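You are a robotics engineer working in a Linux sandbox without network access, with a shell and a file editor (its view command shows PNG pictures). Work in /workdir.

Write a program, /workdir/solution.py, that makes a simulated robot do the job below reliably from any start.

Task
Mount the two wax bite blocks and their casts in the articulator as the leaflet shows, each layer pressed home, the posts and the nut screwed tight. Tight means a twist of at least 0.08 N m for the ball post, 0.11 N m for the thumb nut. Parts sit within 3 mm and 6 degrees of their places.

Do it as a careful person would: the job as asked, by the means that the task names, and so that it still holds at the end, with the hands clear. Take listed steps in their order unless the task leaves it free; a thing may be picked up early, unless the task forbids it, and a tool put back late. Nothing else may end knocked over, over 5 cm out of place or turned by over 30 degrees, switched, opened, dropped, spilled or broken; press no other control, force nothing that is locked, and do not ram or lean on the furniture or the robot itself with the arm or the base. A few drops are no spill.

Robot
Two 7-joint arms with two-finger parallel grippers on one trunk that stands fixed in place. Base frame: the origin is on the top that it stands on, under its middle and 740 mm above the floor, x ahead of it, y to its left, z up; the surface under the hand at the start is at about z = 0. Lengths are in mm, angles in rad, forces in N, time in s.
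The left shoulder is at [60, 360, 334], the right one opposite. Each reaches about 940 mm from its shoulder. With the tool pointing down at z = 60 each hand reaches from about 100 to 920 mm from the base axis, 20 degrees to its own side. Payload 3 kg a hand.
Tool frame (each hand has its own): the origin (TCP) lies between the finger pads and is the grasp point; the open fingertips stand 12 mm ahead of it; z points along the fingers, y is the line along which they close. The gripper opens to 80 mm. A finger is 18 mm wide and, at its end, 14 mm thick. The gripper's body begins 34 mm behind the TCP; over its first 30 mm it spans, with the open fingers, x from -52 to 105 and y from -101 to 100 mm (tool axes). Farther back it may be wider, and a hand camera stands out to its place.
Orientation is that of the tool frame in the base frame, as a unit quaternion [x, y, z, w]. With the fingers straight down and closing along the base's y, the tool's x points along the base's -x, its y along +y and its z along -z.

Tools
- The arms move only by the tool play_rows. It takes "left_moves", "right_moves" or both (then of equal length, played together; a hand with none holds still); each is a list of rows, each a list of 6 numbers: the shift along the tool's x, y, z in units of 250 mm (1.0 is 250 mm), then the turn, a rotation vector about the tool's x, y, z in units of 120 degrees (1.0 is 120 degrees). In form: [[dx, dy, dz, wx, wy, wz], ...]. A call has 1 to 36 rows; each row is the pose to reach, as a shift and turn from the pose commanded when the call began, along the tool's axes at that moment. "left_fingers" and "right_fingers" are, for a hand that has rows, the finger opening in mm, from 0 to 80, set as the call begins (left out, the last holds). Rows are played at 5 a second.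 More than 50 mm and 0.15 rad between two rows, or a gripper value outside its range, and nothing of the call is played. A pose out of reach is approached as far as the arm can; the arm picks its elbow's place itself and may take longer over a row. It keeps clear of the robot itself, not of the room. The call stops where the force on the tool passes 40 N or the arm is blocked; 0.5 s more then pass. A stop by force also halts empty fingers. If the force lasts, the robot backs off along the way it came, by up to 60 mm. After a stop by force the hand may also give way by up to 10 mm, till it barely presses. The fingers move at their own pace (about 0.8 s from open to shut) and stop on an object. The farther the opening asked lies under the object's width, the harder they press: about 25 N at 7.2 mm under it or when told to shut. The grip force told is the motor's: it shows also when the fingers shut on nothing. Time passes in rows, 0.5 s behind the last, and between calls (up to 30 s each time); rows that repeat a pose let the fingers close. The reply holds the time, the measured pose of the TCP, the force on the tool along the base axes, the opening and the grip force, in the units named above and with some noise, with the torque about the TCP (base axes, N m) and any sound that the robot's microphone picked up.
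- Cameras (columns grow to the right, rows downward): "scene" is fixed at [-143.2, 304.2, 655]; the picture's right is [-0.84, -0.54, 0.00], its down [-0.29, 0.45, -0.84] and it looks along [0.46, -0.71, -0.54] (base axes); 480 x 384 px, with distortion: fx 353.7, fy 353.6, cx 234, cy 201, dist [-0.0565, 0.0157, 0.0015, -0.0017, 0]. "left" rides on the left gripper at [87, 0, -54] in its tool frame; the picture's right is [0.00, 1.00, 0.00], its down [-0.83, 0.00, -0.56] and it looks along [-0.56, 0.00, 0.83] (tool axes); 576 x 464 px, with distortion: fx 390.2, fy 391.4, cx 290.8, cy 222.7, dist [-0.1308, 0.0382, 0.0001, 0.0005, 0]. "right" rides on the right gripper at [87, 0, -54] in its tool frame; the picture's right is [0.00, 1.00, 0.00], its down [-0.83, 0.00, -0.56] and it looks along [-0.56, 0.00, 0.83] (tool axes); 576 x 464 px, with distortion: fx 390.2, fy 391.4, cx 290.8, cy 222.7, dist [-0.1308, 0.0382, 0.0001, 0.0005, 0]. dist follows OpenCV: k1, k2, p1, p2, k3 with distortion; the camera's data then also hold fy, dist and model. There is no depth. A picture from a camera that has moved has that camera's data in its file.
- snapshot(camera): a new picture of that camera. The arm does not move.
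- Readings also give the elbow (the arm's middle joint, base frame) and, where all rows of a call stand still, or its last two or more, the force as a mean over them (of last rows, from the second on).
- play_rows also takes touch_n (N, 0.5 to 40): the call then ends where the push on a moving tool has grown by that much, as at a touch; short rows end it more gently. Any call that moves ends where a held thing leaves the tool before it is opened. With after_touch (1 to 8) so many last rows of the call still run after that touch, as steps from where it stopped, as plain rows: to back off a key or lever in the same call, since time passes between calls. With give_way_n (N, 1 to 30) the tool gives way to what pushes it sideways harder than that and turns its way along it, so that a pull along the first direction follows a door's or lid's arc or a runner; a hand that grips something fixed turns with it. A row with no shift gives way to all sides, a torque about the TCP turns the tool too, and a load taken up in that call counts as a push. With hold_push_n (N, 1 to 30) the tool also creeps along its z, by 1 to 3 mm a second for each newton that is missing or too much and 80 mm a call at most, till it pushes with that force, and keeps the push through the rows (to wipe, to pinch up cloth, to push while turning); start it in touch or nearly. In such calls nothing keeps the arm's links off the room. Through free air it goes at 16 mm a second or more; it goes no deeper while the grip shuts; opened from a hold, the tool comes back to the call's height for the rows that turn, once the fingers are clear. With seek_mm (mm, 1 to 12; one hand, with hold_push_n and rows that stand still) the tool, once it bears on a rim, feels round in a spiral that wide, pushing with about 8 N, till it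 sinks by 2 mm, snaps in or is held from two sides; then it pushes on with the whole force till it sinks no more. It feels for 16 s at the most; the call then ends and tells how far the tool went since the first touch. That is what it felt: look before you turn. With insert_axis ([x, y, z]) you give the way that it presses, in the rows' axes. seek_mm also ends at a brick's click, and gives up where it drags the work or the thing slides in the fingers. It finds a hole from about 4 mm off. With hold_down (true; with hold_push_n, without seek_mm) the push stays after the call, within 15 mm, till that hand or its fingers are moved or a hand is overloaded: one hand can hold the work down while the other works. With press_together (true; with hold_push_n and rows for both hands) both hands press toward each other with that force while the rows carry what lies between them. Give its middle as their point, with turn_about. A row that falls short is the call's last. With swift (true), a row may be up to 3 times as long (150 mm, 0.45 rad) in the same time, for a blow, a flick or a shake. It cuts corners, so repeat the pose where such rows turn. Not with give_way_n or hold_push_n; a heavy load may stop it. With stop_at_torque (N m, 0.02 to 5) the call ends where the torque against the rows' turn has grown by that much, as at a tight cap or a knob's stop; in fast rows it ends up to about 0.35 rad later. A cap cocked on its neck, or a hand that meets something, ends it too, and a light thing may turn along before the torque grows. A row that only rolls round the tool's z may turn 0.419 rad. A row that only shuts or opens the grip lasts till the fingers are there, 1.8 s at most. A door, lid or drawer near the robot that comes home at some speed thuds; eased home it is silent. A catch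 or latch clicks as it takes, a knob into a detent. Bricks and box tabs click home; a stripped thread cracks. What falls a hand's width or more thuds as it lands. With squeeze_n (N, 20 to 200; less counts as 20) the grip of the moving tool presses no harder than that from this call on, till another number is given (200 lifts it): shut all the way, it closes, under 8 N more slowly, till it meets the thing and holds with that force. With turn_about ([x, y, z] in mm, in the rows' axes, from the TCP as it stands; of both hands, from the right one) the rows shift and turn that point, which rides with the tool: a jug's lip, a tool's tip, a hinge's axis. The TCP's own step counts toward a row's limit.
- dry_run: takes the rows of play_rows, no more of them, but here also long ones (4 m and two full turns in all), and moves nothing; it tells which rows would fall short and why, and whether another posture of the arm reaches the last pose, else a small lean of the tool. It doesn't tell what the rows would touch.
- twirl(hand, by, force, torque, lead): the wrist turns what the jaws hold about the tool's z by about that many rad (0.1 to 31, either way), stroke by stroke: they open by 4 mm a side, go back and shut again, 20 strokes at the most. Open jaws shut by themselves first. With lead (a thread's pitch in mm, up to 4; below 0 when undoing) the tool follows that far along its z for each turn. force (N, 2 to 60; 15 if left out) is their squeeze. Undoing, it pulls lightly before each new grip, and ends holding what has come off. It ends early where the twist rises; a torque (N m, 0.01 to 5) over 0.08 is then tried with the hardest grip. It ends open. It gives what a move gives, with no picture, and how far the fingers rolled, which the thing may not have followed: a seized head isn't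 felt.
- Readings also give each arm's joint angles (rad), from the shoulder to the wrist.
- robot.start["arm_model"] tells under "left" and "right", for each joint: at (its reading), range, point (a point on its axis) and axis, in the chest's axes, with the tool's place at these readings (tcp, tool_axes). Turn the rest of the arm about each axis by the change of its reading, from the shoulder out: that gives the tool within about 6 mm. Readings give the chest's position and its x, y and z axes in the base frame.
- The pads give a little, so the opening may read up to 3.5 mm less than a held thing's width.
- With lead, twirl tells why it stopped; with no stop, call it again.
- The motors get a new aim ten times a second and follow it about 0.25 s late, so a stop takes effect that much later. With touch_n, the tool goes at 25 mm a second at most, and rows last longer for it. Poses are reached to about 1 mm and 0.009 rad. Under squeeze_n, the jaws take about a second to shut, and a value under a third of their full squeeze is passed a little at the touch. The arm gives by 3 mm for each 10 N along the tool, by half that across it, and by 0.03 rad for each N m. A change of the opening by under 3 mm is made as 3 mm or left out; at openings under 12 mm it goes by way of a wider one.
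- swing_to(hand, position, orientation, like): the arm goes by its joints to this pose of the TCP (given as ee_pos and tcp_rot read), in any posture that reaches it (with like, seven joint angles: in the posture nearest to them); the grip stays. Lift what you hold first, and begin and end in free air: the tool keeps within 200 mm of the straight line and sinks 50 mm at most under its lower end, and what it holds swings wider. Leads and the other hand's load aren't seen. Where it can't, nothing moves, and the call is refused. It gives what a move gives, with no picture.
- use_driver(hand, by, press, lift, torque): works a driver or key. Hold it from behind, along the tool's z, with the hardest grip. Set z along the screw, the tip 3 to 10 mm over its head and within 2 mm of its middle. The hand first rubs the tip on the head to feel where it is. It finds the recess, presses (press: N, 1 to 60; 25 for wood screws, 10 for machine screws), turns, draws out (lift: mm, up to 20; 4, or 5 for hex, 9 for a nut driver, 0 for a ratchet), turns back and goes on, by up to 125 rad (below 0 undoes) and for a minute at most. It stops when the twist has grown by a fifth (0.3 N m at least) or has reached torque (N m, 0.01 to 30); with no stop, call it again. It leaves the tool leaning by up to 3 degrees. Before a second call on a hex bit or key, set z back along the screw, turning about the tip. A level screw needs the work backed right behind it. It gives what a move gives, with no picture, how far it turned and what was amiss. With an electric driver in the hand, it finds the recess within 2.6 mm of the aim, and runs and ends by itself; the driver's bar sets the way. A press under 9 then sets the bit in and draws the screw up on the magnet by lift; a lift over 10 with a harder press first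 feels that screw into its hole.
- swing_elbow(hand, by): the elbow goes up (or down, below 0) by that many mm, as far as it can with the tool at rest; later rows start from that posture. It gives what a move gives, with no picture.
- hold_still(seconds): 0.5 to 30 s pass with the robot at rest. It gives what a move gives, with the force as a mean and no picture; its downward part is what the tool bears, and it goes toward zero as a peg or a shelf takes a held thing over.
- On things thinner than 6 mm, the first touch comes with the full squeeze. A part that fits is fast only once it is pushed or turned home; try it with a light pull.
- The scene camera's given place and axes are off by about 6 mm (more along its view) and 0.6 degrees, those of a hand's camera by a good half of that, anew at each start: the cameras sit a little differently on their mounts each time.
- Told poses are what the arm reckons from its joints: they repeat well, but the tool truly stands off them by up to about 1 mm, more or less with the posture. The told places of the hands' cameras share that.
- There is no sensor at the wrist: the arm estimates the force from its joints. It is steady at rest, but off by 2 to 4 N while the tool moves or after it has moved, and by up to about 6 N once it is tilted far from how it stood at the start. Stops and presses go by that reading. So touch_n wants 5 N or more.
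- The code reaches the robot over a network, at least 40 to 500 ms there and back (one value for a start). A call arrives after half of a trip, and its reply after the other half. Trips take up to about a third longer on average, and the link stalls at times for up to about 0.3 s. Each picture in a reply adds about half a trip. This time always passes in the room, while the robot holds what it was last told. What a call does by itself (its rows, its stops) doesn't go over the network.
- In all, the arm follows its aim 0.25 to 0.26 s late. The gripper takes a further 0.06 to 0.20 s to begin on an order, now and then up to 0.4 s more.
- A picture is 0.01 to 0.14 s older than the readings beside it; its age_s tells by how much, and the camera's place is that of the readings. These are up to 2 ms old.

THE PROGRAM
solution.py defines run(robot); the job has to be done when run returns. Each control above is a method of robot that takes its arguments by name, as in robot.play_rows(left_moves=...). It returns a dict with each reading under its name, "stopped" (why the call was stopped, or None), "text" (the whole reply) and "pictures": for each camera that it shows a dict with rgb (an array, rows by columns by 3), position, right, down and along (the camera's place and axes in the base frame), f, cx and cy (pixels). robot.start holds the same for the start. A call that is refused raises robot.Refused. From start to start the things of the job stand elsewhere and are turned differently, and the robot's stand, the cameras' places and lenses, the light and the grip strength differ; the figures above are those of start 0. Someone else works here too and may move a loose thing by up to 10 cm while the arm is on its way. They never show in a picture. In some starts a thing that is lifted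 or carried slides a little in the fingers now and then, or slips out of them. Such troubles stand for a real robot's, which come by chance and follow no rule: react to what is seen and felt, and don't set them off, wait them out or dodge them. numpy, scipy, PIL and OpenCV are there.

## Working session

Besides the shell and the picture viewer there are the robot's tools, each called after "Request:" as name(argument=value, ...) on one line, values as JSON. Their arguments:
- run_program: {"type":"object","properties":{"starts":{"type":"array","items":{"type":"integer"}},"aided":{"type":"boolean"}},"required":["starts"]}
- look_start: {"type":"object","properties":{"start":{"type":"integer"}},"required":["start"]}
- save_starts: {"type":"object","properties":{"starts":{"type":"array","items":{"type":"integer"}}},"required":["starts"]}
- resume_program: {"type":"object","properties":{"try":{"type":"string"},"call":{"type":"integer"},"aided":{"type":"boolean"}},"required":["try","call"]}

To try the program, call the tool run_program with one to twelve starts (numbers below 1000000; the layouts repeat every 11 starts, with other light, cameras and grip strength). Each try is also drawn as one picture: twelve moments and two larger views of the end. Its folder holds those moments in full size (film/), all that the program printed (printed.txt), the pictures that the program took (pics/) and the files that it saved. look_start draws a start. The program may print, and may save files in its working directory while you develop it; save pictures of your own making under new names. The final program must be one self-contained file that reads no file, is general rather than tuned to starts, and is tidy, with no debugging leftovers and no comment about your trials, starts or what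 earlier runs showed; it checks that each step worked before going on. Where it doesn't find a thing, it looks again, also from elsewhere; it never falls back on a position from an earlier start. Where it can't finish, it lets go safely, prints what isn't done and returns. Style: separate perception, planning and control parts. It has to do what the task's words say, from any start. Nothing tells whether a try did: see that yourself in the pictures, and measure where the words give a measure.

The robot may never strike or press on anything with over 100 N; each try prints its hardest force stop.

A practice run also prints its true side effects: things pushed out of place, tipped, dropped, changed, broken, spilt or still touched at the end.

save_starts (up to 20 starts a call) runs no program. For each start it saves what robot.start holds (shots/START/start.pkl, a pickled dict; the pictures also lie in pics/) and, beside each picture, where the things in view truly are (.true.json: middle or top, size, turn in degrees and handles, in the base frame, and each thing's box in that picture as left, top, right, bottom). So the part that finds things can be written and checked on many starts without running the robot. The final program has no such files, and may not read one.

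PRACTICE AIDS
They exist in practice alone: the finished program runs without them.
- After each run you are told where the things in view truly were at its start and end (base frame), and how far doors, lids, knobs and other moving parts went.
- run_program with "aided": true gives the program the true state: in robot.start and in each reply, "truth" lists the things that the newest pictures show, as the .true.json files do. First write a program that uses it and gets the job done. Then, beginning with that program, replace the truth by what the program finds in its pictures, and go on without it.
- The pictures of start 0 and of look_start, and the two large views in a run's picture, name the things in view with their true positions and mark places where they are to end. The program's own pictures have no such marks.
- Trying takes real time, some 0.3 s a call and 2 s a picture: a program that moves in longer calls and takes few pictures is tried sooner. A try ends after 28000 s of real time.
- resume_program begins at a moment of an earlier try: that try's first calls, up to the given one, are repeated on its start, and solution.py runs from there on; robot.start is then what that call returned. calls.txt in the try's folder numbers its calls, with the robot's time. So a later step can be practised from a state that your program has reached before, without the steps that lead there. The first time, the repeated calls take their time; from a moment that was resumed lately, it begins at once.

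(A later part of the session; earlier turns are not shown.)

```bash
cd /workdir; wc src/*.py; cat src/60_job.py
```

```text
  198   809  6846 src/10_geometry.py
  102   767  5720 src/20_models.py
  149   832  6270 src/25_parts.py
  197  1243 10065 src/30_vision.py
  104   662  5676 src/33_detect.py
  191  1268 10605 src/35_survey.py
  420  2759 23385 src/40_planning.py
  133   653  6596 src/50_control.py
  411  1839 18348 src/60_job.py
 1905 10832 93511 total


# ----------------------------------------------------------------------------------------------
# Handling: both arms, moving about and moving parts
# ----------------------------------------------------------------------------------------------

@dataclass
class Load:
    """A part in a hand, with its pose in the tool frame and the hold and pose in which it was taken."""
    arm: Arm
    part: Part
    in_hand: np.ndarray
    hold: Hold
    origin: np.ndarray

    @property
    def pose(self):
        return self.arm.pose @ self.in_hand

    def tool_for(self, goal, hold):
        """The tool pose that brings the part to the goal; a round part may turn so that the hand stays as planned."""
        yaw = yaw_of(hold.pose @ self.in_hand) if self.part.round else 0
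        return goal @ turn("z", yaw) @ inverse(self.in_hand)


class Hands:
    def __init__(self, robot):
        self.sounds = []
        self.arms = {side: Arm(robot, side, self.sounds) for side in ("left", "right")}
        self.bench = Bench(joined(arm.chain.column() for arm in self.arms.values()))
        self.planner = Planner({side: arm.chain for side, arm in self.arms.items()}, self.bench)
        self.things = self.bench.things
        self.load = None

    # Getting about

    def swing(self, arm, joints):
        """Go to a posture; if there is no direct way, by way of the parking place."""
        try:
            self.swing_directly(arm, joints)
        except Blocked:
            self.swing_directly(arm, self.planner.parks[arm.side])
            self.swing_directly(arm, joints)

    def swing_directly(self, arm, joints):
        if np.abs(arm.joints - joints).max() < 0.05:
            return
        load = self.load if self.load and self.load.arm is arm else None
        space = self.planner.space(arm.side, without(self.things, load and load.part))
        way = space.route(arm.joints, joints, arm.opening, load and (load.part.mesh, load.in_hand))
        if way is None:
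            raise Blocked(f"there is no free way for the {arm.side} arm")
        risen, _, goal = arm.chain.forward([*way, joints])[0]
        if distance(arm.pose, risen) > 5 and not arm.glide(risen, pace=15):
            raise Setback(f"the {arm.side} hand was stopped as it rose")
        arm.swing(way[1])
        if distance(arm.pose, goal) > 5:
            roomy = space.way_gap(joints, arm.opening, None) > 15
            if not (arm.glide(goal, pace=15) if roomy else arm.creep(goal)):
                raise Setback(f"the {arm.side} hand was stopped as it sank")

    def park(self, arm):
        self.swing(arm, self.planner.parks[arm.side])

    def hover(self, arm, tool, height):
        """Bring the tool over a pose, in a posture from which it can go straight down."""
        self.park(next(other for other in self.arms.values() if other is not arm))
        joints, strain = arm.chain.postures(*(above(tool, z) for z in (height, height / 2, 0)))
        if not np.isfinite(strain[0]):
            raise Blocked(f"the {arm.side} arm does not reach")
        self.swing(arm, joints[0])
        self.check_load()
        if not arm.can_reach(tool):
            raise Blocked(f"the {arm.side} arm cannot go down there")

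    def approach(self, part, hold):
        """Bring the open hand over a part and return the arm with its picture."""
        arm = self.arms[hold.side]
        arm.open_to(hold.grip.opening)
        with self.planner.trying(part, hold):
            self.hover(arm, self.things[part] @ hold.pose, HOVER)
        return arm, arm.look()

    # Looking round

    def get_ready(self):
        """Park the arms and find out how their cameras sit."""
        for arm in sorted(self.arms.values(), key=lambda arm: -arm.pose[0, 3]):
            arm.glide(at_height(arm.pose, max(arm.pose[2, 3], 380)))
            arm.swing(self.planner.parks[arm.side])
        for arm in self.arms.values():
            fits = []
            while len(fits) < 3 and not any(fit.support > 0.5 for fit in fits):
                if fits:
                    arm.glide(shift(60, 0, -40) @ arm.pose @ turn("z", 25))
                views = []
                for opening in (20, 50, 80):
                    arm.open_to(opening)
                    views.append(arm.look())
                fits.append(camera_correction(views))
            arm.correction = best_fit(fits).pose

    def overview(self, x, offset):
        """Pictures from straight above along the bench; each arm takes those of its side."""
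        shots = []
        for side, ys in (("left", (80, 320, 560)), ("right", (-160, -400, -640))):
            arm, views = self.arms[side], []
            self.park(self.arms["right" if side == "left" else "left"])
            arm.open_to(80)
            for y in ys:
                camera = pose_of((x, y + offset, 450), [[0, 1, 0], [1, 0, 0], [0, 0, -1]])
                joints, strain = arm.chain.postures(camera @ inverse(CAMERA_MOUNT))
                if np.isfinite(strain[0]):
                    with contextlib.suppress(Blocked):
                        self.swing(arm, joints[0])
                        views.append(arm.look())
            if views and arm.mat is None:
                arm.mat = mat_hue(views)
            shots += [(view, arm.mat) for view in views]
        return Overview(shots)

    def survey(self, mounted):
        """Find everything anew; if something is missing, look again from elsewhere."""
        for station in ((330, 0), (400, 120)):
            with contextlib.suppress(NotFound):
                return self.bench.survey(self.overview(*station), mounted)
        self.bench.survey(self.overview(260, -60), mounted)

    # Taking and setting down

    def check_load(self):
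        if self.load and self.load.arm.opening < 4:
            part, self.load = self.load.part, None
            raise Setback(f"the {part.name} slipped out of the fingers")

    def take(self, part, hold):
        arm, view = self.approach(part, hold)
        seen = self.bench.locate_standing(view, part)
        with self.planner.trying(part, hold):
            if not arm.creep(above(seen @ hold.pose, 30), seen @ hold.pose):
                raise Blocked(f"the hand did not get down to the {part.name}")
        arm.grasp(part.squeeze)
        if abs(arm.opening - hold.grip.width) > 5:
            raise Setback(f"the fingers did not close on the {part.name} as they should")
        self.load = Load(arm, part, inverse(arm.pose) @ seen, hold, seen)
        return arm

    def pick_up(self, part, hold):
        arm, height = self.take(part, hold), lift_height(part, self.things)
        if not arm.creep(shift(*height * self.load.origin[:3, 2]) @ arm.pose, touch=20):
            raise Setback(f"the {part.name} was held back as it was lifted")
        self.check_load()

    def look_at_load(self):
        load = self.load
        self.check_load()
        view = load.arm.look()
        load.in_hand = measure_held(view, load.part, load.in_hand)
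        self.things[load.part] = load.pose
        return view

    def let_go(self):
        load, self.load = self.load, None
        self.things[load.part] = load.pose
        self.back_off(load.arm, load.hold.grip.opening)

    @staticmethod
    def back_off(arm, opening):
        arm.open_to(opening)
        arm.creep(above(arm.pose, HOVER), touch=20)

    def set_down(self, spot, hold):
        load, arm = self.load, self.load.arm
        self.hover(arm, spot @ hold.pose, HOVER)
        view = self.look_at_load()
        in_rack = rack_hole_at(load.part, spot, self.things) is not None
        if in_rack:
            self.bench.locate(view, RACK)
            spot = rack_hole_at(load.part, spot, self.things)
        tool = load.tool_for(spot, hold)
        if arm.creep(above(tool, 4), touch=6 if in_rack else 9):
            arm.ease(arm.press(5, tool[2, 3] - 4))
        elif in_rack:
            arm.seek(8)
        if arm.pose[2, 3] > tool[2, 3] + 8:
            raise Setback(f"the spot for the {load.part.name} is not free")
        self.let_go()
        self.things[load.part] = at_height(level(self.things[load.part]), spot[2, 3])

    def relocate(self, move):
        """Carry a loose part to another spot; the base, which is heavy, is only raised a little and dragged."""
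        if move.part is not BASE:
            self.pick_up(move.part, move.take)
            with self.planner.trying(move.part, move.put):
                return self.set_down(move.goal, move.put)
        arm = self.take(BASE, move.take)
        goal = self.load.tool_for(at_height(move.goal, self.load.origin[2, 3]), move.put)
        arm.glide(above(arm.pose, 1.5), above(goal, 1.5), goal, pace=4, spin_pace=2)
        self.let_go()
        self.bench.locate(arm.look(), BASE)

    def come_clear(self):
        """After a setback: put back what is held, and lift the hands off the work."""
        load = self.load
        if load and load.part is not BASE:
            with contextlib.suppress(Setback):
                self.check_load()
                load.arm.creep(above(load.arm.pose, load.part.lead_in + 10), touch=20)
                self.set_down(level(load.origin), load.hold)
        if self.load:
            self.load.arm.creep(at_height(self.load.arm.pose, self.load.hold.pose[2, 3]), touch=6)
            self.let_go()
        for arm in self.arms.values():
            if arm.pose[2, 3] < 200:
                self.back_off(arm, min(80, arm.opening + 8 * arm.gripping))


# ----------------------------------------------------------------------------------------------
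# The job
# ----------------------------------------------------------------------------------------------

class Job(Hands):
    ATTEMPTS = 8

    def __init__(self, robot):
        super().__init__(robot)
        self.mounted, self.written_off = [], 0

    def run(self):
        try:
            self.get_ready()
            self.survey([])
            self.persist(self.make_room)
            for part in LEAFLET:
                self.persist(self.mount, part)
                self.mounted.append(part)
            print("The articulator is assembled.")
        except Setback as setback:
            print(f"Stopped: {setback}. Not done: {', '.join(part.name for part in LEAFLET[len(self.mounted):])}.")
        for arm in self.arms.values():
            with contextlib.suppress(Setback):
                self.park(arm)

    def persist(self, step, *arguments):
        """Do a step; after a setback come clear, look at everything anew and try again."""
        for attempts_left in reversed(range(self.ATTEMPTS)):
            try:
                return step(*arguments)
            except Setback as setback:
                self.come_clear()
                if not attempts_left:
                    raise
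                print(f"Trying again: {setback}.")
                self.survey(self.mounted)

    def make_room(self):
        for _ in range(4):
            move = self.planner.towards_room(self.things)
            if not move.take:
                break
            self.relocate(move)

    def mount(self, part):
        if not seated(part, self.things, part.thread + 2):
            self.put_on(self.bring(part))
            if not seated(part, self.things, part.thread + 2):
                raise Setback(f"the {part.name} did not land on its seat")
        if part.thread:
            self.tighten(part)
        self.press_layers(part)
        if not seated(part, self.things):
            raise Setback(f"the {part.name} is not down on its seat")

    def loose_layers(self, part):
        """How many of the push fits up to this part have not been heard to snap home, or have popped out since."""
        fits = sum(other.snaps for other in {*self.mounted, part})
        return fits - self.sounds.count("snap") + self.sounds.count("pop") - self.written_off

    def press_layers(self, part):
        """Press on the newest push fit, or on top of the stack, until all of them are home."""
        top = next(other for other in (part, *self.mounted[::-1]) if other.snaps and (other is part or other is not TABLE))
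        for force in (29, 36):
            if self.loose_layers(part) > 0:
                self.push_home(top, force)
        if self.loose_layers(part) > 0 and NUT in self.mounted:
            self.tighten(NUT)
        if self.loose_layers(part) > 0:
            print(f"A layer under the {top.name} was pressed hard, but was not heard to snap home.")
        self.written_off += self.loose_layers(part)

    def bring(self, part):
        """Take the part and hold it over its seat; returns the hold for putting it on."""
        for _ in range(6):
            move = self.planner.towards_mounting(part, self.things)
            if not move.take:
                break
            if move.part is part and distance(move.goal, seat_of(part, self.things)) < 1:
                self.pick_up(part, move.take)
                with self.planner.trying(part, move.put):
                    self.hover(self.load.arm, move.goal @ move.put.pose, approach_height(part))
                return move.put
            self.relocate(move)
        self.planner.banned.clear()
        raise Setback(f"there is no room to take the {part.name} and put it on")

    def aim(self, hold):
        """Hold the load just over its seat, measure both in one picture, and return the tool pose for the seat."""
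        load, part = self.load, self.load.part
        if not load.arm.creep(above(load.tool_for(seat_of(part, self.things), hold), part.lead_in + 8)):
            raise Setback(f"the {part.name} touched something on its way")
        view = self.look_at_load()
        self.bench.locate_articulator(view, part)
        seat = seat_of(part, self.things)
        if part is PIN:
            seat[:2, 3] = apply(self.bench.locate(view, TOP_ARM, (1, 1, 0.1, 0.1, 0.1, 1)), (*PEG, 17))[:2]
        return load.tool_for(seat, hold)

    def lower(self, tool):
        """Bring the load down, feeling its way where it enters and where it lands; returns how high it stayed."""
        arm, part, floor = self.load.arm, self.load.part, tool[2, 3]
        arm.arrive(above(tool, part.lead_in + 5), pace=5)
        arm.creep(above(tool, part.lead_in), touch=6)
        for _ in range(4):
            last = arm.pose[2, 3] < floor + 14
            load = arm.press(part.force, floor - 3 if last else arm.pose[2, 3] - 9)
            if last or load[2] >= part.force:
                break
            if not arm.glide(at_height(arm.pose, floor + 4), pace=2.5, touch_n=7):
                arm.glide(above(arm.pose, 3), rest=2)
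        height = arm.pose[2, 3] - floor
        arm.ease(load)
        return height

    def put_on(self, hold):
        arm, part = self.load.arm, self.load.part
        for _ in range(3):
            height = self.lower(self.aim(hold))
            self.check_load()
            guided = part is PIN and height < PIN.lead_in - 25
            if guided or height < part.thread + 4 or (part.snaps and self.loose_layers(part) <= 0):
                self.let_go()
                return self.bench.inspect(arm.look(), part)
            arm.creep(above(arm.pose, part.lead_in + 8 - height), touch=20)
        raise Setback(f"the {part.name} does not go down onto its seat")

    def push_home(self, part, force):
        hold = self.planner.push(part, self.things)
        if hold is None:
            raise Setback(f"there is no room to press on the {part.name}")
        arm, view = self.approach(part, hold)
        self.bench.inspect(view, part)
        tool = seat_of(part, self.things) @ level(off_seat(part, self.things)) @ hold.pose
        arm.creep(above(tool, 6))
        arm.press(force, tool[2, 3] - 10, step=1.5)
        arm.creep(above(tool, HOVER), touch=20)
        self.bench.inspect(arm.look(), part)

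    def tighten(self, part):
        """Screw a part down its stud, stroke by stroke, until it takes the torque."""
        way = self.planner.turning(part, self.things)
        if way is None:
            raise Setback(f"there is no room to turn the {part.name}")
        hold, stroke = way
        height = np.clip(off_seat(part, self.things)[2, 3], 0, part.thread)
        self.things[part] = above(seat_of(part, self.things), height)
        arm, view = self.approach(part, hold)
        axis = self.bench.inspect(view, part) @ shift(z=hold.pose[2, 3])
        tool = seat_of(part, self.things) @ hold.pose
        tool[:2, 3] = axis[:2, 3]
        arm.creep(above(tool, height))
        turned, rescues = 0, 0
        for _ in range(int(360 * (part.thread / PITCH + 5) / stroke)):
            start = above(tool, max(0, height - turned * PITCH / 360))
            tight = self.screw_stroke(arm, part, start, stroke)
            turned += stroke
            if part is NUT and self.loose_layers(part) > 0 and rescues < 8:
                undone = self.rock_home(arm, start, stroke)
                turned, rescues, tight = turned - undone, rescues + 1, tight and not undone
            if tight:
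                self.back_off(arm, hold.grip.opening)
                return self.bench.inspect(arm.look(), part)
        raise Setback(f"the {part.name} does not get tight")

    @staticmethod
    def screw_stroke(arm, part, start, stroke):
        """One stroke; the nut is pushed down meanwhile, since its stud could work the wax layers loose."""
        if arm.gripping:
            arm.open_to(part.grips[0].opening)
        arm.glide(start, spin_pace=8.4, rest=2)
        if part is NUT:
            arm.grasp(20)
            arm.glide(above(arm.pose, -4), rest=2)
        return arm.twirl(stroke, 20, part.torque)

    def rock_home(self, arm, start, stroke):
        """Press a layer that has popped out home again through the nut; if it is twisted, turn the nut back until
        it snaps. Returns by how much the nut was turned back."""
        arm.open_to(NUT.grips[0].opening)
        arm.glide(start @ turn("z", stroke), spin_pace=8.4, rest=2)
        arm.grasp(200)
        load, undone = arm.press(22, start[2, 3] - 3, step=1.5), 0
        while self.loose_layers(NUT) > 0 and undone < stroke:
            arm.glide(arm.pose @ turn("z", -10), rest=2)
            undone += 10
        arm.ease(load * (0, 0, 0.7))
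        arm.open_to(NUT.grips[0].opening)
        return undone


def run(robot):
    Job(robot).run()
```

```bash
cd /workdir; cat src/50_control.py; cat dev/rig.py; cat dev/core.py
```

```text
# ----------------------------------------------------------------------------------------------
# Control of one arm
# ----------------------------------------------------------------------------------------------

PITCH = 1.0


class Arm:
    def __init__(self, robot, side, sounds):
        self.robot, self.side, self.sounds = robot, side, sounds
        self.chain = Chain(robot.start, side)
        self.correction, self.mat = np.eye(4), None
        self.note(robot.start)

    def note(self, reply):
        side = self.side
        self.pose = pose_of(reply[f"{side}_ee_pos"], Rotation.from_quat(reply[f"{side}_tcp_rot"]).as_matrix())
        self.joints = np.array(reply[f"{side}_joint angles"])
        self.force, self.torque = np.array(reply[f"{side}_ft_force"]), np.array(reply[f"{side}_torque"])
        self.opening, self.gripping = reply[f"{side}_width"], reply[f"{side}_grasp_force"] > 5
        self.stopped, self.fell_short = reply.get("stopped"), "out of reach" in reply["text"]
        self.listen(reply)

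    def listen(self, reply):
        self.sounds += re.findall(r"snap|pop|crack|thud", " ".join(re.findall(r"heard:.*", reply["text"])))
        return reply

    def look(self):
        picture = self.listen(self.robot.snapshot(camera=self.side))["pictures"][self.side]
        return View(picture, self.correction, self.opening)

    def rows(self, targets, pace, spin_pace):
        """Rows that lead through the targets in steps of at most pace mm and spin_pace degrees."""
        poses = [self.pose]
        for target in targets:
            start = poses[-1]
            count = int(np.ceil(max(distance(start, target) / pace, angle(start, target) / spin_pace, 1e-6)))
            poses += [between(start, target, (index + 1) / count) for index in range(count)]
        steps = [inverse(self.pose) @ pose for pose in poses[1:]]
        return [[*map(float, step[:3, 3] / 250), *map(float, spin_of(step) / np.radians(120))] for step in steps]

    def play(self, rows, fingers=None, **options):
        options[f"{self.side}_moves"] = rows
        if fingers is not None:
            options[f"{self.side}_fingers"] = float(fingers)
        self.note(self.robot.play_rows(**options))

    def can_reach(self, *targets):
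        reply = self.listen(self.robot.dry_run(**{f"{self.side}_moves": self.rows(targets, 1000, 80)}))
        return "fall short" not in reply["text"]

    def glide(self, *targets, pace=20.0, spin_pace=7.0, rest=1, **options):
        """Move in straight lines; returns whether the arm ran to the end without a stop."""
        rows = self.rows(targets, pace, spin_pace)
        if len(rows) + rest > 36:
            return self.glide(*targets, pace=pace * 1.15, spin_pace=min(spin_pace * 1.15, 8.4), rest=rest, **options)
        self.play(rows + rows[-1:] * rest, **options)
        if self.fell_short and (distance(self.pose, targets[-1]) > 2 or angle(self.pose, targets[-1]) > 2):
            self.stopped = self.stopped or "out of reach"
        return not self.stopped

    def arrive(self, target, **options):
        """Move through free air and make sure that the tool is there."""
        self.glide(target, rest=2, **options)
        if not self.stopped and (distance(self.pose, target) > 0.3 or angle(self.pose, target) > 0.25):
            self.glide(target, rest=2)
        if self.stopped or distance(self.pose, target) > 2 or angle(self.pose, target) > 1.5:
            raise Setback(f"the {self.side} hand did not get where it should ({self.stopped or 'out of reach'})")

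    def set_fingers(self, opening, **options):
        self.play([[0.0] * 6] * 4, opening, **options)

    def swing(self, joints):
        """Go by the joints; where the robot refuses that, lead the tool along the same way."""
        tools = self.chain.forward(np.linspace(self.joints, joints, 9)[1:])[0]
        try:
            self.note(self.robot.swing_to(hand=self.side, position=tools[-1, :3, 3].tolist(), like=joints.tolist(),
                                          orientation=Rotation.from_matrix(tools[-1, :3, :3]).as_quat().tolist()))
        except self.robot.Refused:
            if not self.can_reach(*tools):
                raise Blocked(f"the {self.side} arm cannot get there") from None
            for pair in tools.reshape(-1, 2, 4, 4):
                if not self.glide(*pair):
                    break
        if self.stopped or distance(self.pose, tools[-1]) > 10:
            raise Setback(f"the {self.side} arm was stopped on its way")

    def creep(self, *targets, touch=9.0):
        """Move at a pace at which a touch does no harm; returns whether nothing was touched."""
        return self.glide(*targets, pace=5.0, spin_pace=4.0, rest=2, touch_n=touch)

    def open_to(self, opening):
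        for _ in range(3):
            if abs(self.opening - opening) > 2:
                self.set_fingers(opening)

    def grasp(self, squeeze):
        """Shut the fingers and wait until they stand still."""
        for _ in range(4):
            before = self.opening
            self.set_fingers(0, squeeze_n=squeeze)
            if abs(self.opening - before) < 0.4:
                break

    def press(self, limit, floor, step=1.2):
        """Push down step by step, giving way sideways, until the load reaches the limit, the tool is down at the
        floor or something is heard. Returns the load."""
        unloaded, drift, load, heard = self.force, np.zeros(2), np.zeros(3), len(self.sounds)
        for _ in range(30):
            aside = np.zeros(2)
            if load[2] > 3.5:
                drift += 0.05 * load[:2]
                aside = np.clip(drift + 0.1 * load[:2], -1, 1)
            self.glide(shift(*aside, -step) @ self.pose, rest=2)
            load = self.force - unloaded
            if self.stopped or load[2] >= limit or self.pose[2, 3] < floor or self.sounds[heard:]:
                break
        return load

    def seek(self, force):
        """Feel round on a rim until the load sinks into the hole below."""
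        self.play([[0.0] * 6] * 3, hold_push_n=force, seek_mm=4, insert_axis=(-self.pose[2, :3]).tolist())

    def twirl(self, degrees, squeeze, torque):
        """One screwing stroke, which ends with the fingers open; returns whether the torque was reached."""
        self.note(self.robot.twirl(hand=self.side, by=float(np.radians(degrees)), force=squeeze, torque=torque, lead=PITCH))
        return "torque asked" in (self.stopped or "")

    def ease(self, load):
        """Take a load off the tool."""
        self.glide(shift(*load / 3.3) @ self.pose, pace=2.0)
"""Development harness: traces the job into trace.txt, logs pictures and fits, prints a short summary."""
import sys,time,pickle,os,re,traceback,glob,shutil; sys.path.insert(0,'/workdir/dev')
import core
from lib2 import *
np.set_printoptions(precision=1,suppress=True,linewidth=220)
LOG=[]; R=None; OUT=open('trace.txt','w',buffering=1); J=None
def say(*a): print(f'[{R.n} {R.now:.0f}s]',*a,file=OUT)
def fmt(h): return f'{h.side[0]} w{h.grip.width:.0f}{"a" if h.grip.aside else ""} y{h.yaw:.0f} t{h.tilt} r{h.roll:.0f}' if h else '-'
def show(x):
    if isinstance(x,Part): return x.name
    if isinstance(x,Hold): return fmt(x)
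    if isinstance(x,Arm): return x.side
    if isinstance(x,Move): return f'<{x.part.name} {x.cost:.1f} {fmt(x.take)} > {fmt(x.put)} @{show(x.goal)}>'
    if isinstance(x,np.ndarray): return str(np.r_[x[:3,3],yaw_of(x),lean_of(x)]) if x.shape==(4,4) else str(x)
    if isinstance(x,(tuple,list)): return '('+', '.join(map(show,x))+')'
    if isinstance(x,float): return f'{x:.2f}'
    if isinstance(x,(View,dict,Overview)) or callable(x): return '.'
    return str(x)[:60]
def trace(cls,*names,after=False):
    for n in names:
        def wrap_(f,n=n):
            def g(self,*a,**k):
                if not after: say(n,*map(show,a))
                o=f(self,*a,**k)
                if after and o is not None: say(n,*map(show,a),'->',show(o))
                return o
            return g
        if hasattr(cls,n): setattr(cls,n,wrap_(getattr(cls,n)))
def watch_fit(name):
    f0=getattr(core,name)
    def fit(scenes,pose,doubt,frame=None,**k):
        f=f0(scenes,pose,doubt,frame,**k); who=sys._getframe(1).f_code.co_name; fr=pose if frame is None else frame
        if who in('<genexpr>','fit','fit_widening'): return f
        say(f'     fit {who} s={f.support:.2f} n={f.count} d={xyzr(inverse(fr)@f.pose@inverse(pose)@fr)}')
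        if LOG: LOG[-1]['fits'].append((who,scenes[0][1].lofts,pose,f.pose,f.support,[(m.lofts,p) for m,p in scenes[0][2][:2]]))
        return f
    setattr(core,name,fit)
watch_fit('fit_edges'); watch_fit('fit_widening')
class Rig(Spy):
    def __init__(s,r,n=0): super().__init__(r); s.n=n; s.now=0
    def __getattr__(s,name):
        f=getattr(s.r,name)
        def g(**k):
            s.n+=1
            try: o=f(**k)
            except s.Refused as e: say(f'   ! refused {name}:',e); raise
            s.take(o); s.last=o; s.now=o.get('time') or s.now
            if name=='dry_run' and 'fall short' in o['text']: say('   ! dry',o['text'][:300])
            e=extra(o['text']) if name not in('snapshot','dry_run') else ' '.join(name+' '+h for h in re.findall('heard:.*',o['text']))
            if e.strip() and not(name=='twirl' and 'stopped' not in e and 'heard' not in e): say('   !',e[:200])
            return o
        return g
_look=Arm.look
def look(a):
    v=_look(a); LOG.append(dict(pic=R.last['pictures'][a.side],cor=a.correction,w=a.opening,truth=R.last.get('truth'),side=a.side,n=R.n,fits=[])); return v
Arm.look=look
_press=Arm.press
def press_(a,limit,floor,*r,**k):
    F0=a.force; g=a.glide; rows=[]
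    def glide(*x,**y):
        o=g(*x,**y); rows.append(f'{a.pose[2,3]-floor:.1f}:{(a.force-F0)[2]:.0f}({np.linalg.norm((a.force-F0)[:2]):.0f})'); return o
    a.glide=glide
    try: o=_press(a,limit,floor,*r,**k)
    finally: del a.glide
    say('   press over floor',' '.join(rows)); return o
Arm.press=press_
_grasp=Arm.grasp
def grasp(a,sq): _grasp(a,sq); say(f'   grasp w={a.opening} f={R.last[a.side+"_grasp_force"]}')
Arm.grasp=grasp
_init=Setback.__init__
def init(s,*a): _init(s,*a); say('SETBACK',*a)
Setback.__init__=init
def truth_line(parts):
    if 'base' not in R.T: return ''
    B=inverse(tpose(R.T['base'])); o=[]
    for p in parts:
        ts=[t for t in (R.__dict__.get('posts',[]) if p.kind=='post' else [R.T.get(p.kind)]) if t]
        if not ts: continue
        d,t=min(((inverse(p.seat)@B@tpose(dict(t,yaw=t.get('yaw',0))),t) for t in ts),key=lambda x:np.linalg.norm(x[0][:3,3]))
        o.append(f"{p.kind[:3]+p.kind.split()[-1][0]} {d[0,3]:.0f},{d[1,3]:.0f},{d[2,3]:.0f}"+('' if p.round else f' y{yaw_of(d):.0f}')+(f" t{t.get('tilt')}" if t.get('tilt') else ''))
    return ' | '.join(o)
_mount=Job.mount
def mount(j,part):
    say('=====',part.name); _mount(j,part); say('TRUE',truth_line([*j.mounted,part]),'loose',j.written_off)
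    pickle.dump(dict(n=R.n,things={k.name:v for k,v in j.things.items()},fix=j.bench.fixtures,bare=j.bench.bare,arms={k:(a.correction,a.mat) for k,a in j.arms.items()},sounds=j.sounds,off=j.written_off),open(f'state{len(j.mounted)+1}.pkl','wb'))
Job.mount=mount
trace(Hands,'take','set_down','survey','come_clear'); trace(Job,'put_on','tighten','push_home'); trace(Job,'rock_home',after=True)
trace(Planner,'towards_mounting','towards_room','turning','push',after=True); trace(Job,'lower',after=True)
_inspect=Bench.inspect
def inspect(b,view,part):
    o=_inspect(b,view,part); say('inspect',part.name,show(off_seat(part,b.things))); return o
Bench.inspect=inspect
def begin(robot,n=0):
    global R,J
    R=Rig(robot,n); J=Job(R); return J
def restore(j,run,done):
    s=pickle.load(open(f'/workdir/runs/{run}/state{done}.pkl','rb')); R.n=s['n']
    j.things.update({p:s['things'][p.name] for p in(BASE,RACK,*LEAFLET)}); j.bench.fixtures,j.bench.bare=s['fix'],s['bare']; j.mounted+=LEAFLET[:done]; j.sounds+=s['sounds']; j.written_off=s['off']
    for k,a in j.arms.items(): a.correction,a.mat=s['arms'][k]
def finish():
    pickle.dump(LOG,open('log.pkl','wb')); print(f'{R.now:.0f}s',J.sounds.count('snap'),'snaps',J.sounds.count('pop'),'pops',J.sounds.count('thud'),'thuds',truth_line(LEAFLET))
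def run(robot):
    j=begin(robot)
    try: j.run()
    except Exception: traceback.print_exc(file=OUT); print(traceback.format_exc()[-400:])
    finally: finish()
import glob
for _f in sorted(glob.glob('/workdir/src/*.py')):
    exec(compile(open(_f).read(),_f,'exec'))
```

```bash
cd /workdir; cat src/25_parts.py; cat src/35_survey.py
```

```text
# ----------------------------------------------------------------------------------------------
# The leaflet: what goes where, and where each part may be held
# ----------------------------------------------------------------------------------------------

@dataclass(frozen=True)
class Grip:
    """Where the pads meet a part: their middle (x, y), the height of their tips, and the turns about the
    part's z at which they may close (0 closes along y). A rough grip serves to carry but not to mount."""
    point: tuple
    turns: tuple
    width: float
    opening: float
    cost: float = 0.0
    rough: bool = False
    aside: float = 0.0

    def pose(self, yaw, tilt, roll=0.0):
        """The tool in the part's frame; a positive tilt raises the camera's side of the hand."""
        reach = 9 * (np.cos(np.radians(tilt)) + abs(np.sin(np.radians(tilt))))
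        middle = shift(*self.point) @ turn("z", yaw) @ shift(self.aside * np.sign(tilt), 0, reach)
        return middle @ turn("x", roll) @ turn("y", tilt) @ DOWN @ shift(z=-PAD_CENTRE)


def both_sides(point, yaw, *rest):
    """A grip and its mirror image."""
    return tuple(Grip((side * point[0], *point[1:]), (side * yaw, side * yaw + 180), *rest) for side in (1, -1))


@dataclass(frozen=True, eq=False)
class Part:
    """The seat is the part's pose in the base's frame; from lead_in above it on, the part may meet what guides it,
    and it goes down with the given force. The push is where the fingertips can press on it. A part either snaps
    home, or is screwed down its thread's length up to a torque, or just rests."""
    name: str
    kind: str
    seat: np.ndarray
    grips: tuple
    push: Grip = None
    snaps: bool = True
    thread: float = 0.0
    torque: float = 0.0
    lead_in: float = 6.0
    force: float = 20.0
    squeeze: float = 200.0
    rolls: tuple = (0,)

    @property
    def mesh(self):
        return MESHES[self.kind]

    @property
    def round(self):
        return self.kind in ROUND


ROUND = ("post", "incisal table", "thumb nut", "incisal pin")
ACROSS, ALONG, ALL_ROUND = (90, 270), (0, 180), tuple(range(0, 360, 10))
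PLATE_GRIPS = (Grip((0, 0, 4), ACROSS, 69.7, 80, 0.2), Grip((0, 0, 4), ALONG, 57.6, 70),
               *both_sides((0, 0, 4), 35, 68.5, 80, 1.0), *both_sides((0, 0, 4), 60, 72, 80, 1.0),
               Grip((0, 0, 4), ACROSS, 69.7, 80, 0.9, aside=7), Grip((0, 0, 4), ALONG, 57.6, 70, 0.7, aside=7))
BASE = Part("articulator base", "base", np.eye(4), (Grip((0, -46, 3.5), ACROSS, 71, 80),))
RACK = Part("post holder", "rack", np.eye(4), ())
LEAFLET = (
    Part("white-topped plate", "white plate", shift(z=13), PLATE_GRIPS,
         Grip((0, 0, 20), ACROSS, 0, 14)),
    Part("horseshoe cast", "horseshoe cast", shift(z=33), (Grip((0, 6, 5), ACROSS, 70, 80),),
         Grip((0, 0, 27), ACROSS, 0, 28)),
    Part("horseshoe bite block", "horseshoe block", shift(0, -7.8, 54.0), both_sides((20.8, 12, 10), 75, 10, 24),
         Grip((0, 5, 20.5), ACROSS, 0, 26)),
    Part("palate bite block", "palate block", shift(0, -7.8, 74.0),
         (Grip((0, 10, 4), ACROSS, 62, 74), Grip((0, 1, 4), ALONG, 51, 66, 0.5),
          Grip((0, 17, 7), ACROSS, 63, 76, 0.7, True), *both_sides((5.9, 8.5, 4), 124, 65, 78, 1.0, True)),
         Grip((0, 5, 20.3), ACROSS, 0, 26), squeeze=20),
    Part("keyed cast", "keyed cast", shift(z=87.3),
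         (Grip((0, 7, 8), ACROSS, 66, 78), Grip((0, -1, 8), ALONG, 58.5, 72), *both_sides((1.5, 4.5, 8), 125, 68, 80, 1.0)),
         Grip((0, 0, 21.3), ACROSS, 0, 14)),
    Part("blue-topped plate", "blue plate", shift(z=108.5), PLATE_GRIPS,
         Grip((0, 0, 20.2), ACROSS, 0, 42)),
    *(Part(f"{name} ball post", "post", shift(*stud, 13), (Grip((0, 0, 79), ALL_ROUND, 18, 36),),
           snaps=False, thread=3, torque=0.125, lead_in=10, force=5) for name, stud in zip(("first", "second"), STUDS)),
    Part("incisal table", "incisal table", shift(*PEG, 13),
         (Grip((0, 0, 3), ALL_ROUND, 31.5, 44), Grip((0, 0, 3), ALL_ROUND, 31.5, 44, 0.3, aside=4)),
         Grip((0, 0, 13), ALL_ROUND, 0, 0), force=28),
    Part("top arm", "top arm", shift(z=119.5), (Grip((0, 24, 10.5), ACROSS, 32, 48),),
         snaps=False, lead_in=17.5, force=6, rolls=(0, -7, 7)),
    Part("thumb nut", "thumb nut", shift(z=136.5), (Grip((0, 0, 5.5), ALL_ROUND, 26, 40),),
         snaps=False, thread=5.5, torque=0.165, lead_in=10, force=5),
    Part("incisal pin", "incisal pin", shift(*PEG, 26), (Grip((0, 0, 114), ALL_ROUND, 14, 34),),
         snaps=False, lead_in=111, force=3),
)
TABLE, TOP_ARM, NUT, PIN = LEAFLET[-4:]
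RACK_HOLES = {"post": (-55, 0, 55), "incisal pin": (-55, 55)}
KEY_MARKS = {"white plate": Mesh(*keys(20)), "blue plate": Mesh(*keys(20.2, [(0, 18)]))}


def without(things, part):
    return {other: pose for other, pose in things.items() if other is not part}


def seat_of(part, things):
    return things[BASE] @ part.seat


def on_articulator(part, things):
    return distance(things[part], seat_of(part, things)) < 14


def rack_holes(part, things):
    """The poses in which a post or the pin can stand in the rack."""
    return [things[RACK] @ shift(0, y, 6) for y in RACK_HOLES.get(part.kind, ())]


def rack_hole_at(part, pose, things):
    return next((hole for hole in rack_holes(part, things) if distance(hole, pose) < 15), None)


def off_seat(part, things):
    return inverse(seat_of(part, things)) @ things[part]


def seated(part, things, rise=0.0):
    """Whether the part is in its place, or no more than so much above it."""
    off = off_seat(part, things)
    return (np.hypot(*off[:2, 3]) < 2.5 and -3 < off[2, 3] < 2.5 + rise and lean_of(off) < 4
            and (part.round or abs(yaw_of(off)) < 4))


def before(part):
    """The base and what stands on it when it is the part's turn."""
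    return [BASE, *LEAFLET[:LEAFLET.index(part)]] if part in LEAFLET else [BASE]


def assembled(part, things):
    """The things as they will stand when it is the part's turn."""
    return {**things, **{other: seat_of(other, things) for other in before(part)}}


class Setback(Exception):
    """A step did not go as planned."""


class Blocked(Setback):
    """An arm cannot get to a pose."""


class NotFound(Setback):
    """The pictures do not show a thing."""


# ----------------------------------------------------------------------------------------------
# Perception, part 3: what stands where
# ----------------------------------------------------------------------------------------------

TRUNK = np.c_[np.linspace((-30, 0, 0), (-90, 0, 500), 12), np.full(12, 65)]
LEAFLET_LEAN, LEAFLET_HEIGHT = 30.0, 270.0


def best_fit(fits):
    return max(fits, key=lambda fit: fit.support)


def camera_correction(views):
    """How a hand camera truly sits on its mount, told from where the finger pads show in pictures from one pose."""
    tool, camera = views[0].tool, views[0].camera
    scenes = [(view, finger_mesh(view.opening, (FINGER_PAD,)), []) for view in views]
    offsets = itertools.product((-5, 0, 5), (-9, -3, 3, 9), (-10, 0, 10))
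    guesses = [camera @ shift(*offset) @ inverse(camera) @ tool for offset in offsets]
    fit = best_fit(fit_edges(scenes, guess, (2, 2, 4, 0.05, 0.05, 0.05), frame=camera) for guess in guesses)
    fit = fit_edges(scenes, fit.pose, (3, 3, 5, 0.25, 0.25, 0.3), frame=camera, search=False)
    return replace(fit, pose=inverse(CAMERA_MOUNT) @ inverse(fit.pose) @ camera)


def fit_widening(scenes, guess, doubt, frame=None):
    """Fit near the guess, and farther from it if that finds clearly more edges."""
    near, far = (fit_edges(scenes, guess, np.multiply(doubt, scale), frame) for scale in (1, 3))
    if far.support > near.support + 0.05:
        return best_fit([near, fit_edges(scenes, far.pose, doubt, frame)])
    return near


def measure_held(view, part, in_hand):
    """The pose of a held part in the tool frame."""
    doubt = (1.0, 1, 0.7, 2, 0.4, 0) if part.kind in RACK_HOLES else (2, 1, 1, 2.5, 2, 2)
    fit = fit_widening([(view, part.mesh, [own_fingers(view)])], view.tool @ in_hand, doubt, view.tool)
    if fit.support < 0.33:
        raise Setback(f"the {part.name} does not sit in the fingers as it was taken")
    return inverse(view.tool) @ fit.pose


def standing_doubt(part, reach):
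    """How far a part that stands on the bench or in the rack may be off a guess."""
    lean = 2.5 if part is PIN else 0.1
    return reach, reach, 0.5, lean, lean, 0 if part.round else 1.5 * reach


def union_mesh(parts):
    return Mesh(*[apply(part.seat, loft) for part in parts for loft in part.mesh.lofts])


def room_map(free, balls):
    """For each cell of the grid, how far it is to a cell that is not free or lies under a ball."""
    free = free.astype(np.uint8)
    for row, column, radius in np.rint(np.c_[balls[:, :2] - GRID[0, 0], balls[:, 3] + 1] / CELL).astype(int).tolist():
        cv2.circle(free, (column, row), radius, 0, -1)
    return cv2.distanceTransform(free, cv2.DIST_L2, 5) * CELL


def in_map(cells, points):
    index = np.clip(np.rint((points - GRID[0, 0]) / CELL).astype(int), 0, np.subtract(cells.shape, 1))
    return cells[index[..., 0], index[..., 1]]


class Bench:
    """The poses of the parts, balls (x, y, z, radius) that fill everything else, and the cells of bare mat."""

    def __init__(self, pedestals):
        self.pedestals = pedestals
        self.things, self.fixtures, self.bare = {}, TRUNK, np.zeros(GRID.shape[:2], bool)

    # From above

    def survey(self, overview, mounted):
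        """Find the articulator with its mounted parts, the loose parts, and what else is in the way."""
        built, loose = [BASE, *mounted], [part for part in LEAFLET if part not in mounted]
        base = self.find_stand(overview, BASE, union_mesh(built))
        found = {part: base @ part.seat for part in built}
        if any(part.kind in RACK_HOLES for part in loose):
            found[RACK] = self.find_stand(overview, RACK, RACK.mesh)
        hiders = [(part.mesh, pose) for part, pose in found.items()]
        finds = [(match + overview_fit.support, part, overview_fit.pose) for part in loose
                 for match, guess in self.guesses(overview, part, found)
                 for overview_fit in [overview.fit(part.mesh, guess, standing_doubt(part, 3), hiders)]]
        for merit, part, pose in sorted(finds, key=lambda find: -find[0]):
            if merit > 1.22 and part not in found and all(distance(pose, found.get(other, NOWHERE)) > 15 for other in loose):
                found[part] = self.by_keys(overview, part, pose)
        missing = [part.name for part in loose if part not in found]
        if missing:
            raise NotFound(f"not found: the {' and the '.join(missing)}")
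        self.things.update(found)
        self.map_room(overview.mat([(part.mesh, pose) for part, pose in self.things.items()]))

    def find_stand(self, overview, part, mesh):
        guesses = [pose for _, pose in overview.guesses(part.kind)] + ([self.things[part]] if part in self.things else [])
        fit = best_fit([Fit(NOWHERE), *(overview.fit(mesh, guess, standing_doubt(part, 3)) for guess in guesses)])
        if fit.support < 0.5:
            raise NotFound(f"not found: the {part.name}")
        return fit.pose

    def guesses(self, overview, part, found):
        """The (match, pose) pairs that are worth a fit: by hue and shape or in the rack, and where it was left."""
        if part.kind in RACK_HOLES:
            guesses = [(0.65, hole) for hole in rack_holes(part, found)]
        else:
            guesses = overview.guesses(part.kind)
        if part in self.things and on_articulator(part, self.things):
            guesses.append((0.75, found[BASE] @ inverse(self.things[BASE]) @ self.things[part]))
        return guesses

    @staticmethod
    def by_keys(overview, part, pose):
        """A plate looks the same when turned half round, but for its keys."""
        if part.kind not in KEY_MARKS:
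            return pose
        ways = [overview.fit(part.mesh, pose @ turn("z", yaw), standing_doubt(part, 3)).pose for yaw in (0, 180)]
        return max(ways, key=lambda way: overview.fit(KEY_MARKS[part.kind], way, (0.7, 0.7, 0.3, 0.1, 0.1, 2)).support)

    def map_room(self, mat):
        """The leaflet leans back from the far end of the mat. Other things are taken to be low near the articulator
        and tall away from it."""
        base, (x, y) = self.things[BASE][:2, 3], GRID.transpose(2, 0, 1)
        self.bare = mat > 0.5
        foot = np.median((x * self.bare).max(0)[np.abs(y[0] - base[1]) < 180])
        along, z = (side.ravel() for side in np.meshgrid(np.arange(-700, 700, 15), np.arange(0, LEAFLET_HEIGHT, 12)))
        leaflet = np.c_[foot + 11 + z * np.tan(np.radians(LEAFLET_LEAN)), along, z, np.full(len(z), 10)]
        taken = cv2.morphologyEx((mat < 0.5).astype(np.uint8), cv2.MORPH_OPEN, disc(2))
        cells = GRID[::6, ::6][taken[::6, ::6] > 0]
        cells = cells[(cells[:, 0] < foot - 10) & (cdist(cells, self.pedestals[:, :2]).min(1) > 100)]
        heights = np.clip(1.5 * (np.linalg.norm(cells - base, axis=1) - 350), 30, 240)
        tops = np.c_[cells, heights - 9, np.full(len(cells), 9)]
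        self.fixtures = joined([TRUNK, leaflet, tops, tops[heights > 100] * (1, 1, 0.55, 1)])

    def free_spots(self, part, *layouts):
        """Poses on the mat in which the part has most room in all of these layouts, the best first."""
        balls = joined([self.pedestals, self.fixtures, *(placed_balls(other.mesh, pose) for things in layouts
                                                         for other, pose in without(things, part).items())])
        balls = balls[balls[:, 2] < 200]
        to_any, to_tall = room_map(self.bare, balls), room_map(np.ones_like(self.bare), balls[balls[:, 2] + balls[:, 3] > 55])
        spots = GRID[::5, ::5][to_any[::5, ::5] > 10]
        spots, found = spots[np.linalg.norm(spots - self.things[BASE][:2, 3], axis=1) < 400], []
        for yaw in (0,) if part.round else yaw_of(self.things[part]) + np.arange(0, 360, 45):
            room = in_map(to_any, spots[:, None] + placed_balls(part.mesh, turn("z", yaw))[:, :2]).min(1)
            merit = np.where(room > 8, np.minimum(room, 30) + np.minimum(in_map(to_tall, spots), 125) / 2, 0)
            for rank in range(8):
                if merit.max(initial=0) > 0:
                    spot = spots[merit.argmax()]
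                    found.append((rank, -merit.max(), shift(*spot) @ turn("z", yaw)))
                    merit[np.linalg.norm(spots - spot, axis=1) < 45] = 0
        return [pose for *_, pose in sorted(found, key=lambda item: item[:2])]

    # From close by

    def hiders(self, view, *parts):
        """The bodies that may hide these parts."""
        return [own_fingers(view), *((other.mesh, pose) for other, pose in self.things.items()
                                     if other not in parts and distance(pose, self.things[parts[0]]) < 220)]

    def locate(self, view, part, doubt=None, pivot=0.0):
        """Measure a part near where it is taken to be; its lean is in doubt about a point so far up its axis."""
        guess = self.things[part]
        fit = fit_widening([(view, part.mesh, self.hiders(view, part))], guess, doubt or standing_doubt(part, 2.5),
                           guess @ shift(z=pivot))
        if fit.support < 0.4:
            raise Setback(f"the {part.name} is not where it was")
        self.things[part] = fit.pose
        return fit.pose

    def locate_standing(self, view, part):
        """Measure a part that is to be taken; the foot of one in the rack is where its hole is."""
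        if rack_hole_at(part, self.things[part], self.things) is None:
            return self.locate(view, part)
        self.locate(view, RACK)
        self.things[part] = min(rack_holes(part, self.things), key=functools.partial(distance, self.things[part]))
        return self.locate(view, part, standing_doubt(part, 0.4 if part is PIN else 1.0))

    def locate_articulator(self, view, part):
        """Measure the base together with what has been mounted on it before this part."""
        scene = (view, union_mesh(before(part)), self.hiders(view, *before(part)))
        fit = fit_edges([scene], at_height(level(self.things[BASE]), 0.2), (2, 2, 0.7, 0.05, 0.05, 1))
        if fit.support < 0.36:
            raise Setback("the articulator is not where it was")
        self.things.update({other: level(fit.pose) @ other.seat for other in before(part)})

    def inspect(self, view, part):
        """Measure a part that has been put on the articulator, and the articulator in the same picture."""
        self.locate_articulator(view, part)
        if part is PIN:
            return self.locate(view, PIN, (1, 1, 1, 1.5, 1.5, 0), PIN.lead_in - 8)
        return self.locate(view, part, (1, 1, 2, 1, 1, 0 if part.round else 2))
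```

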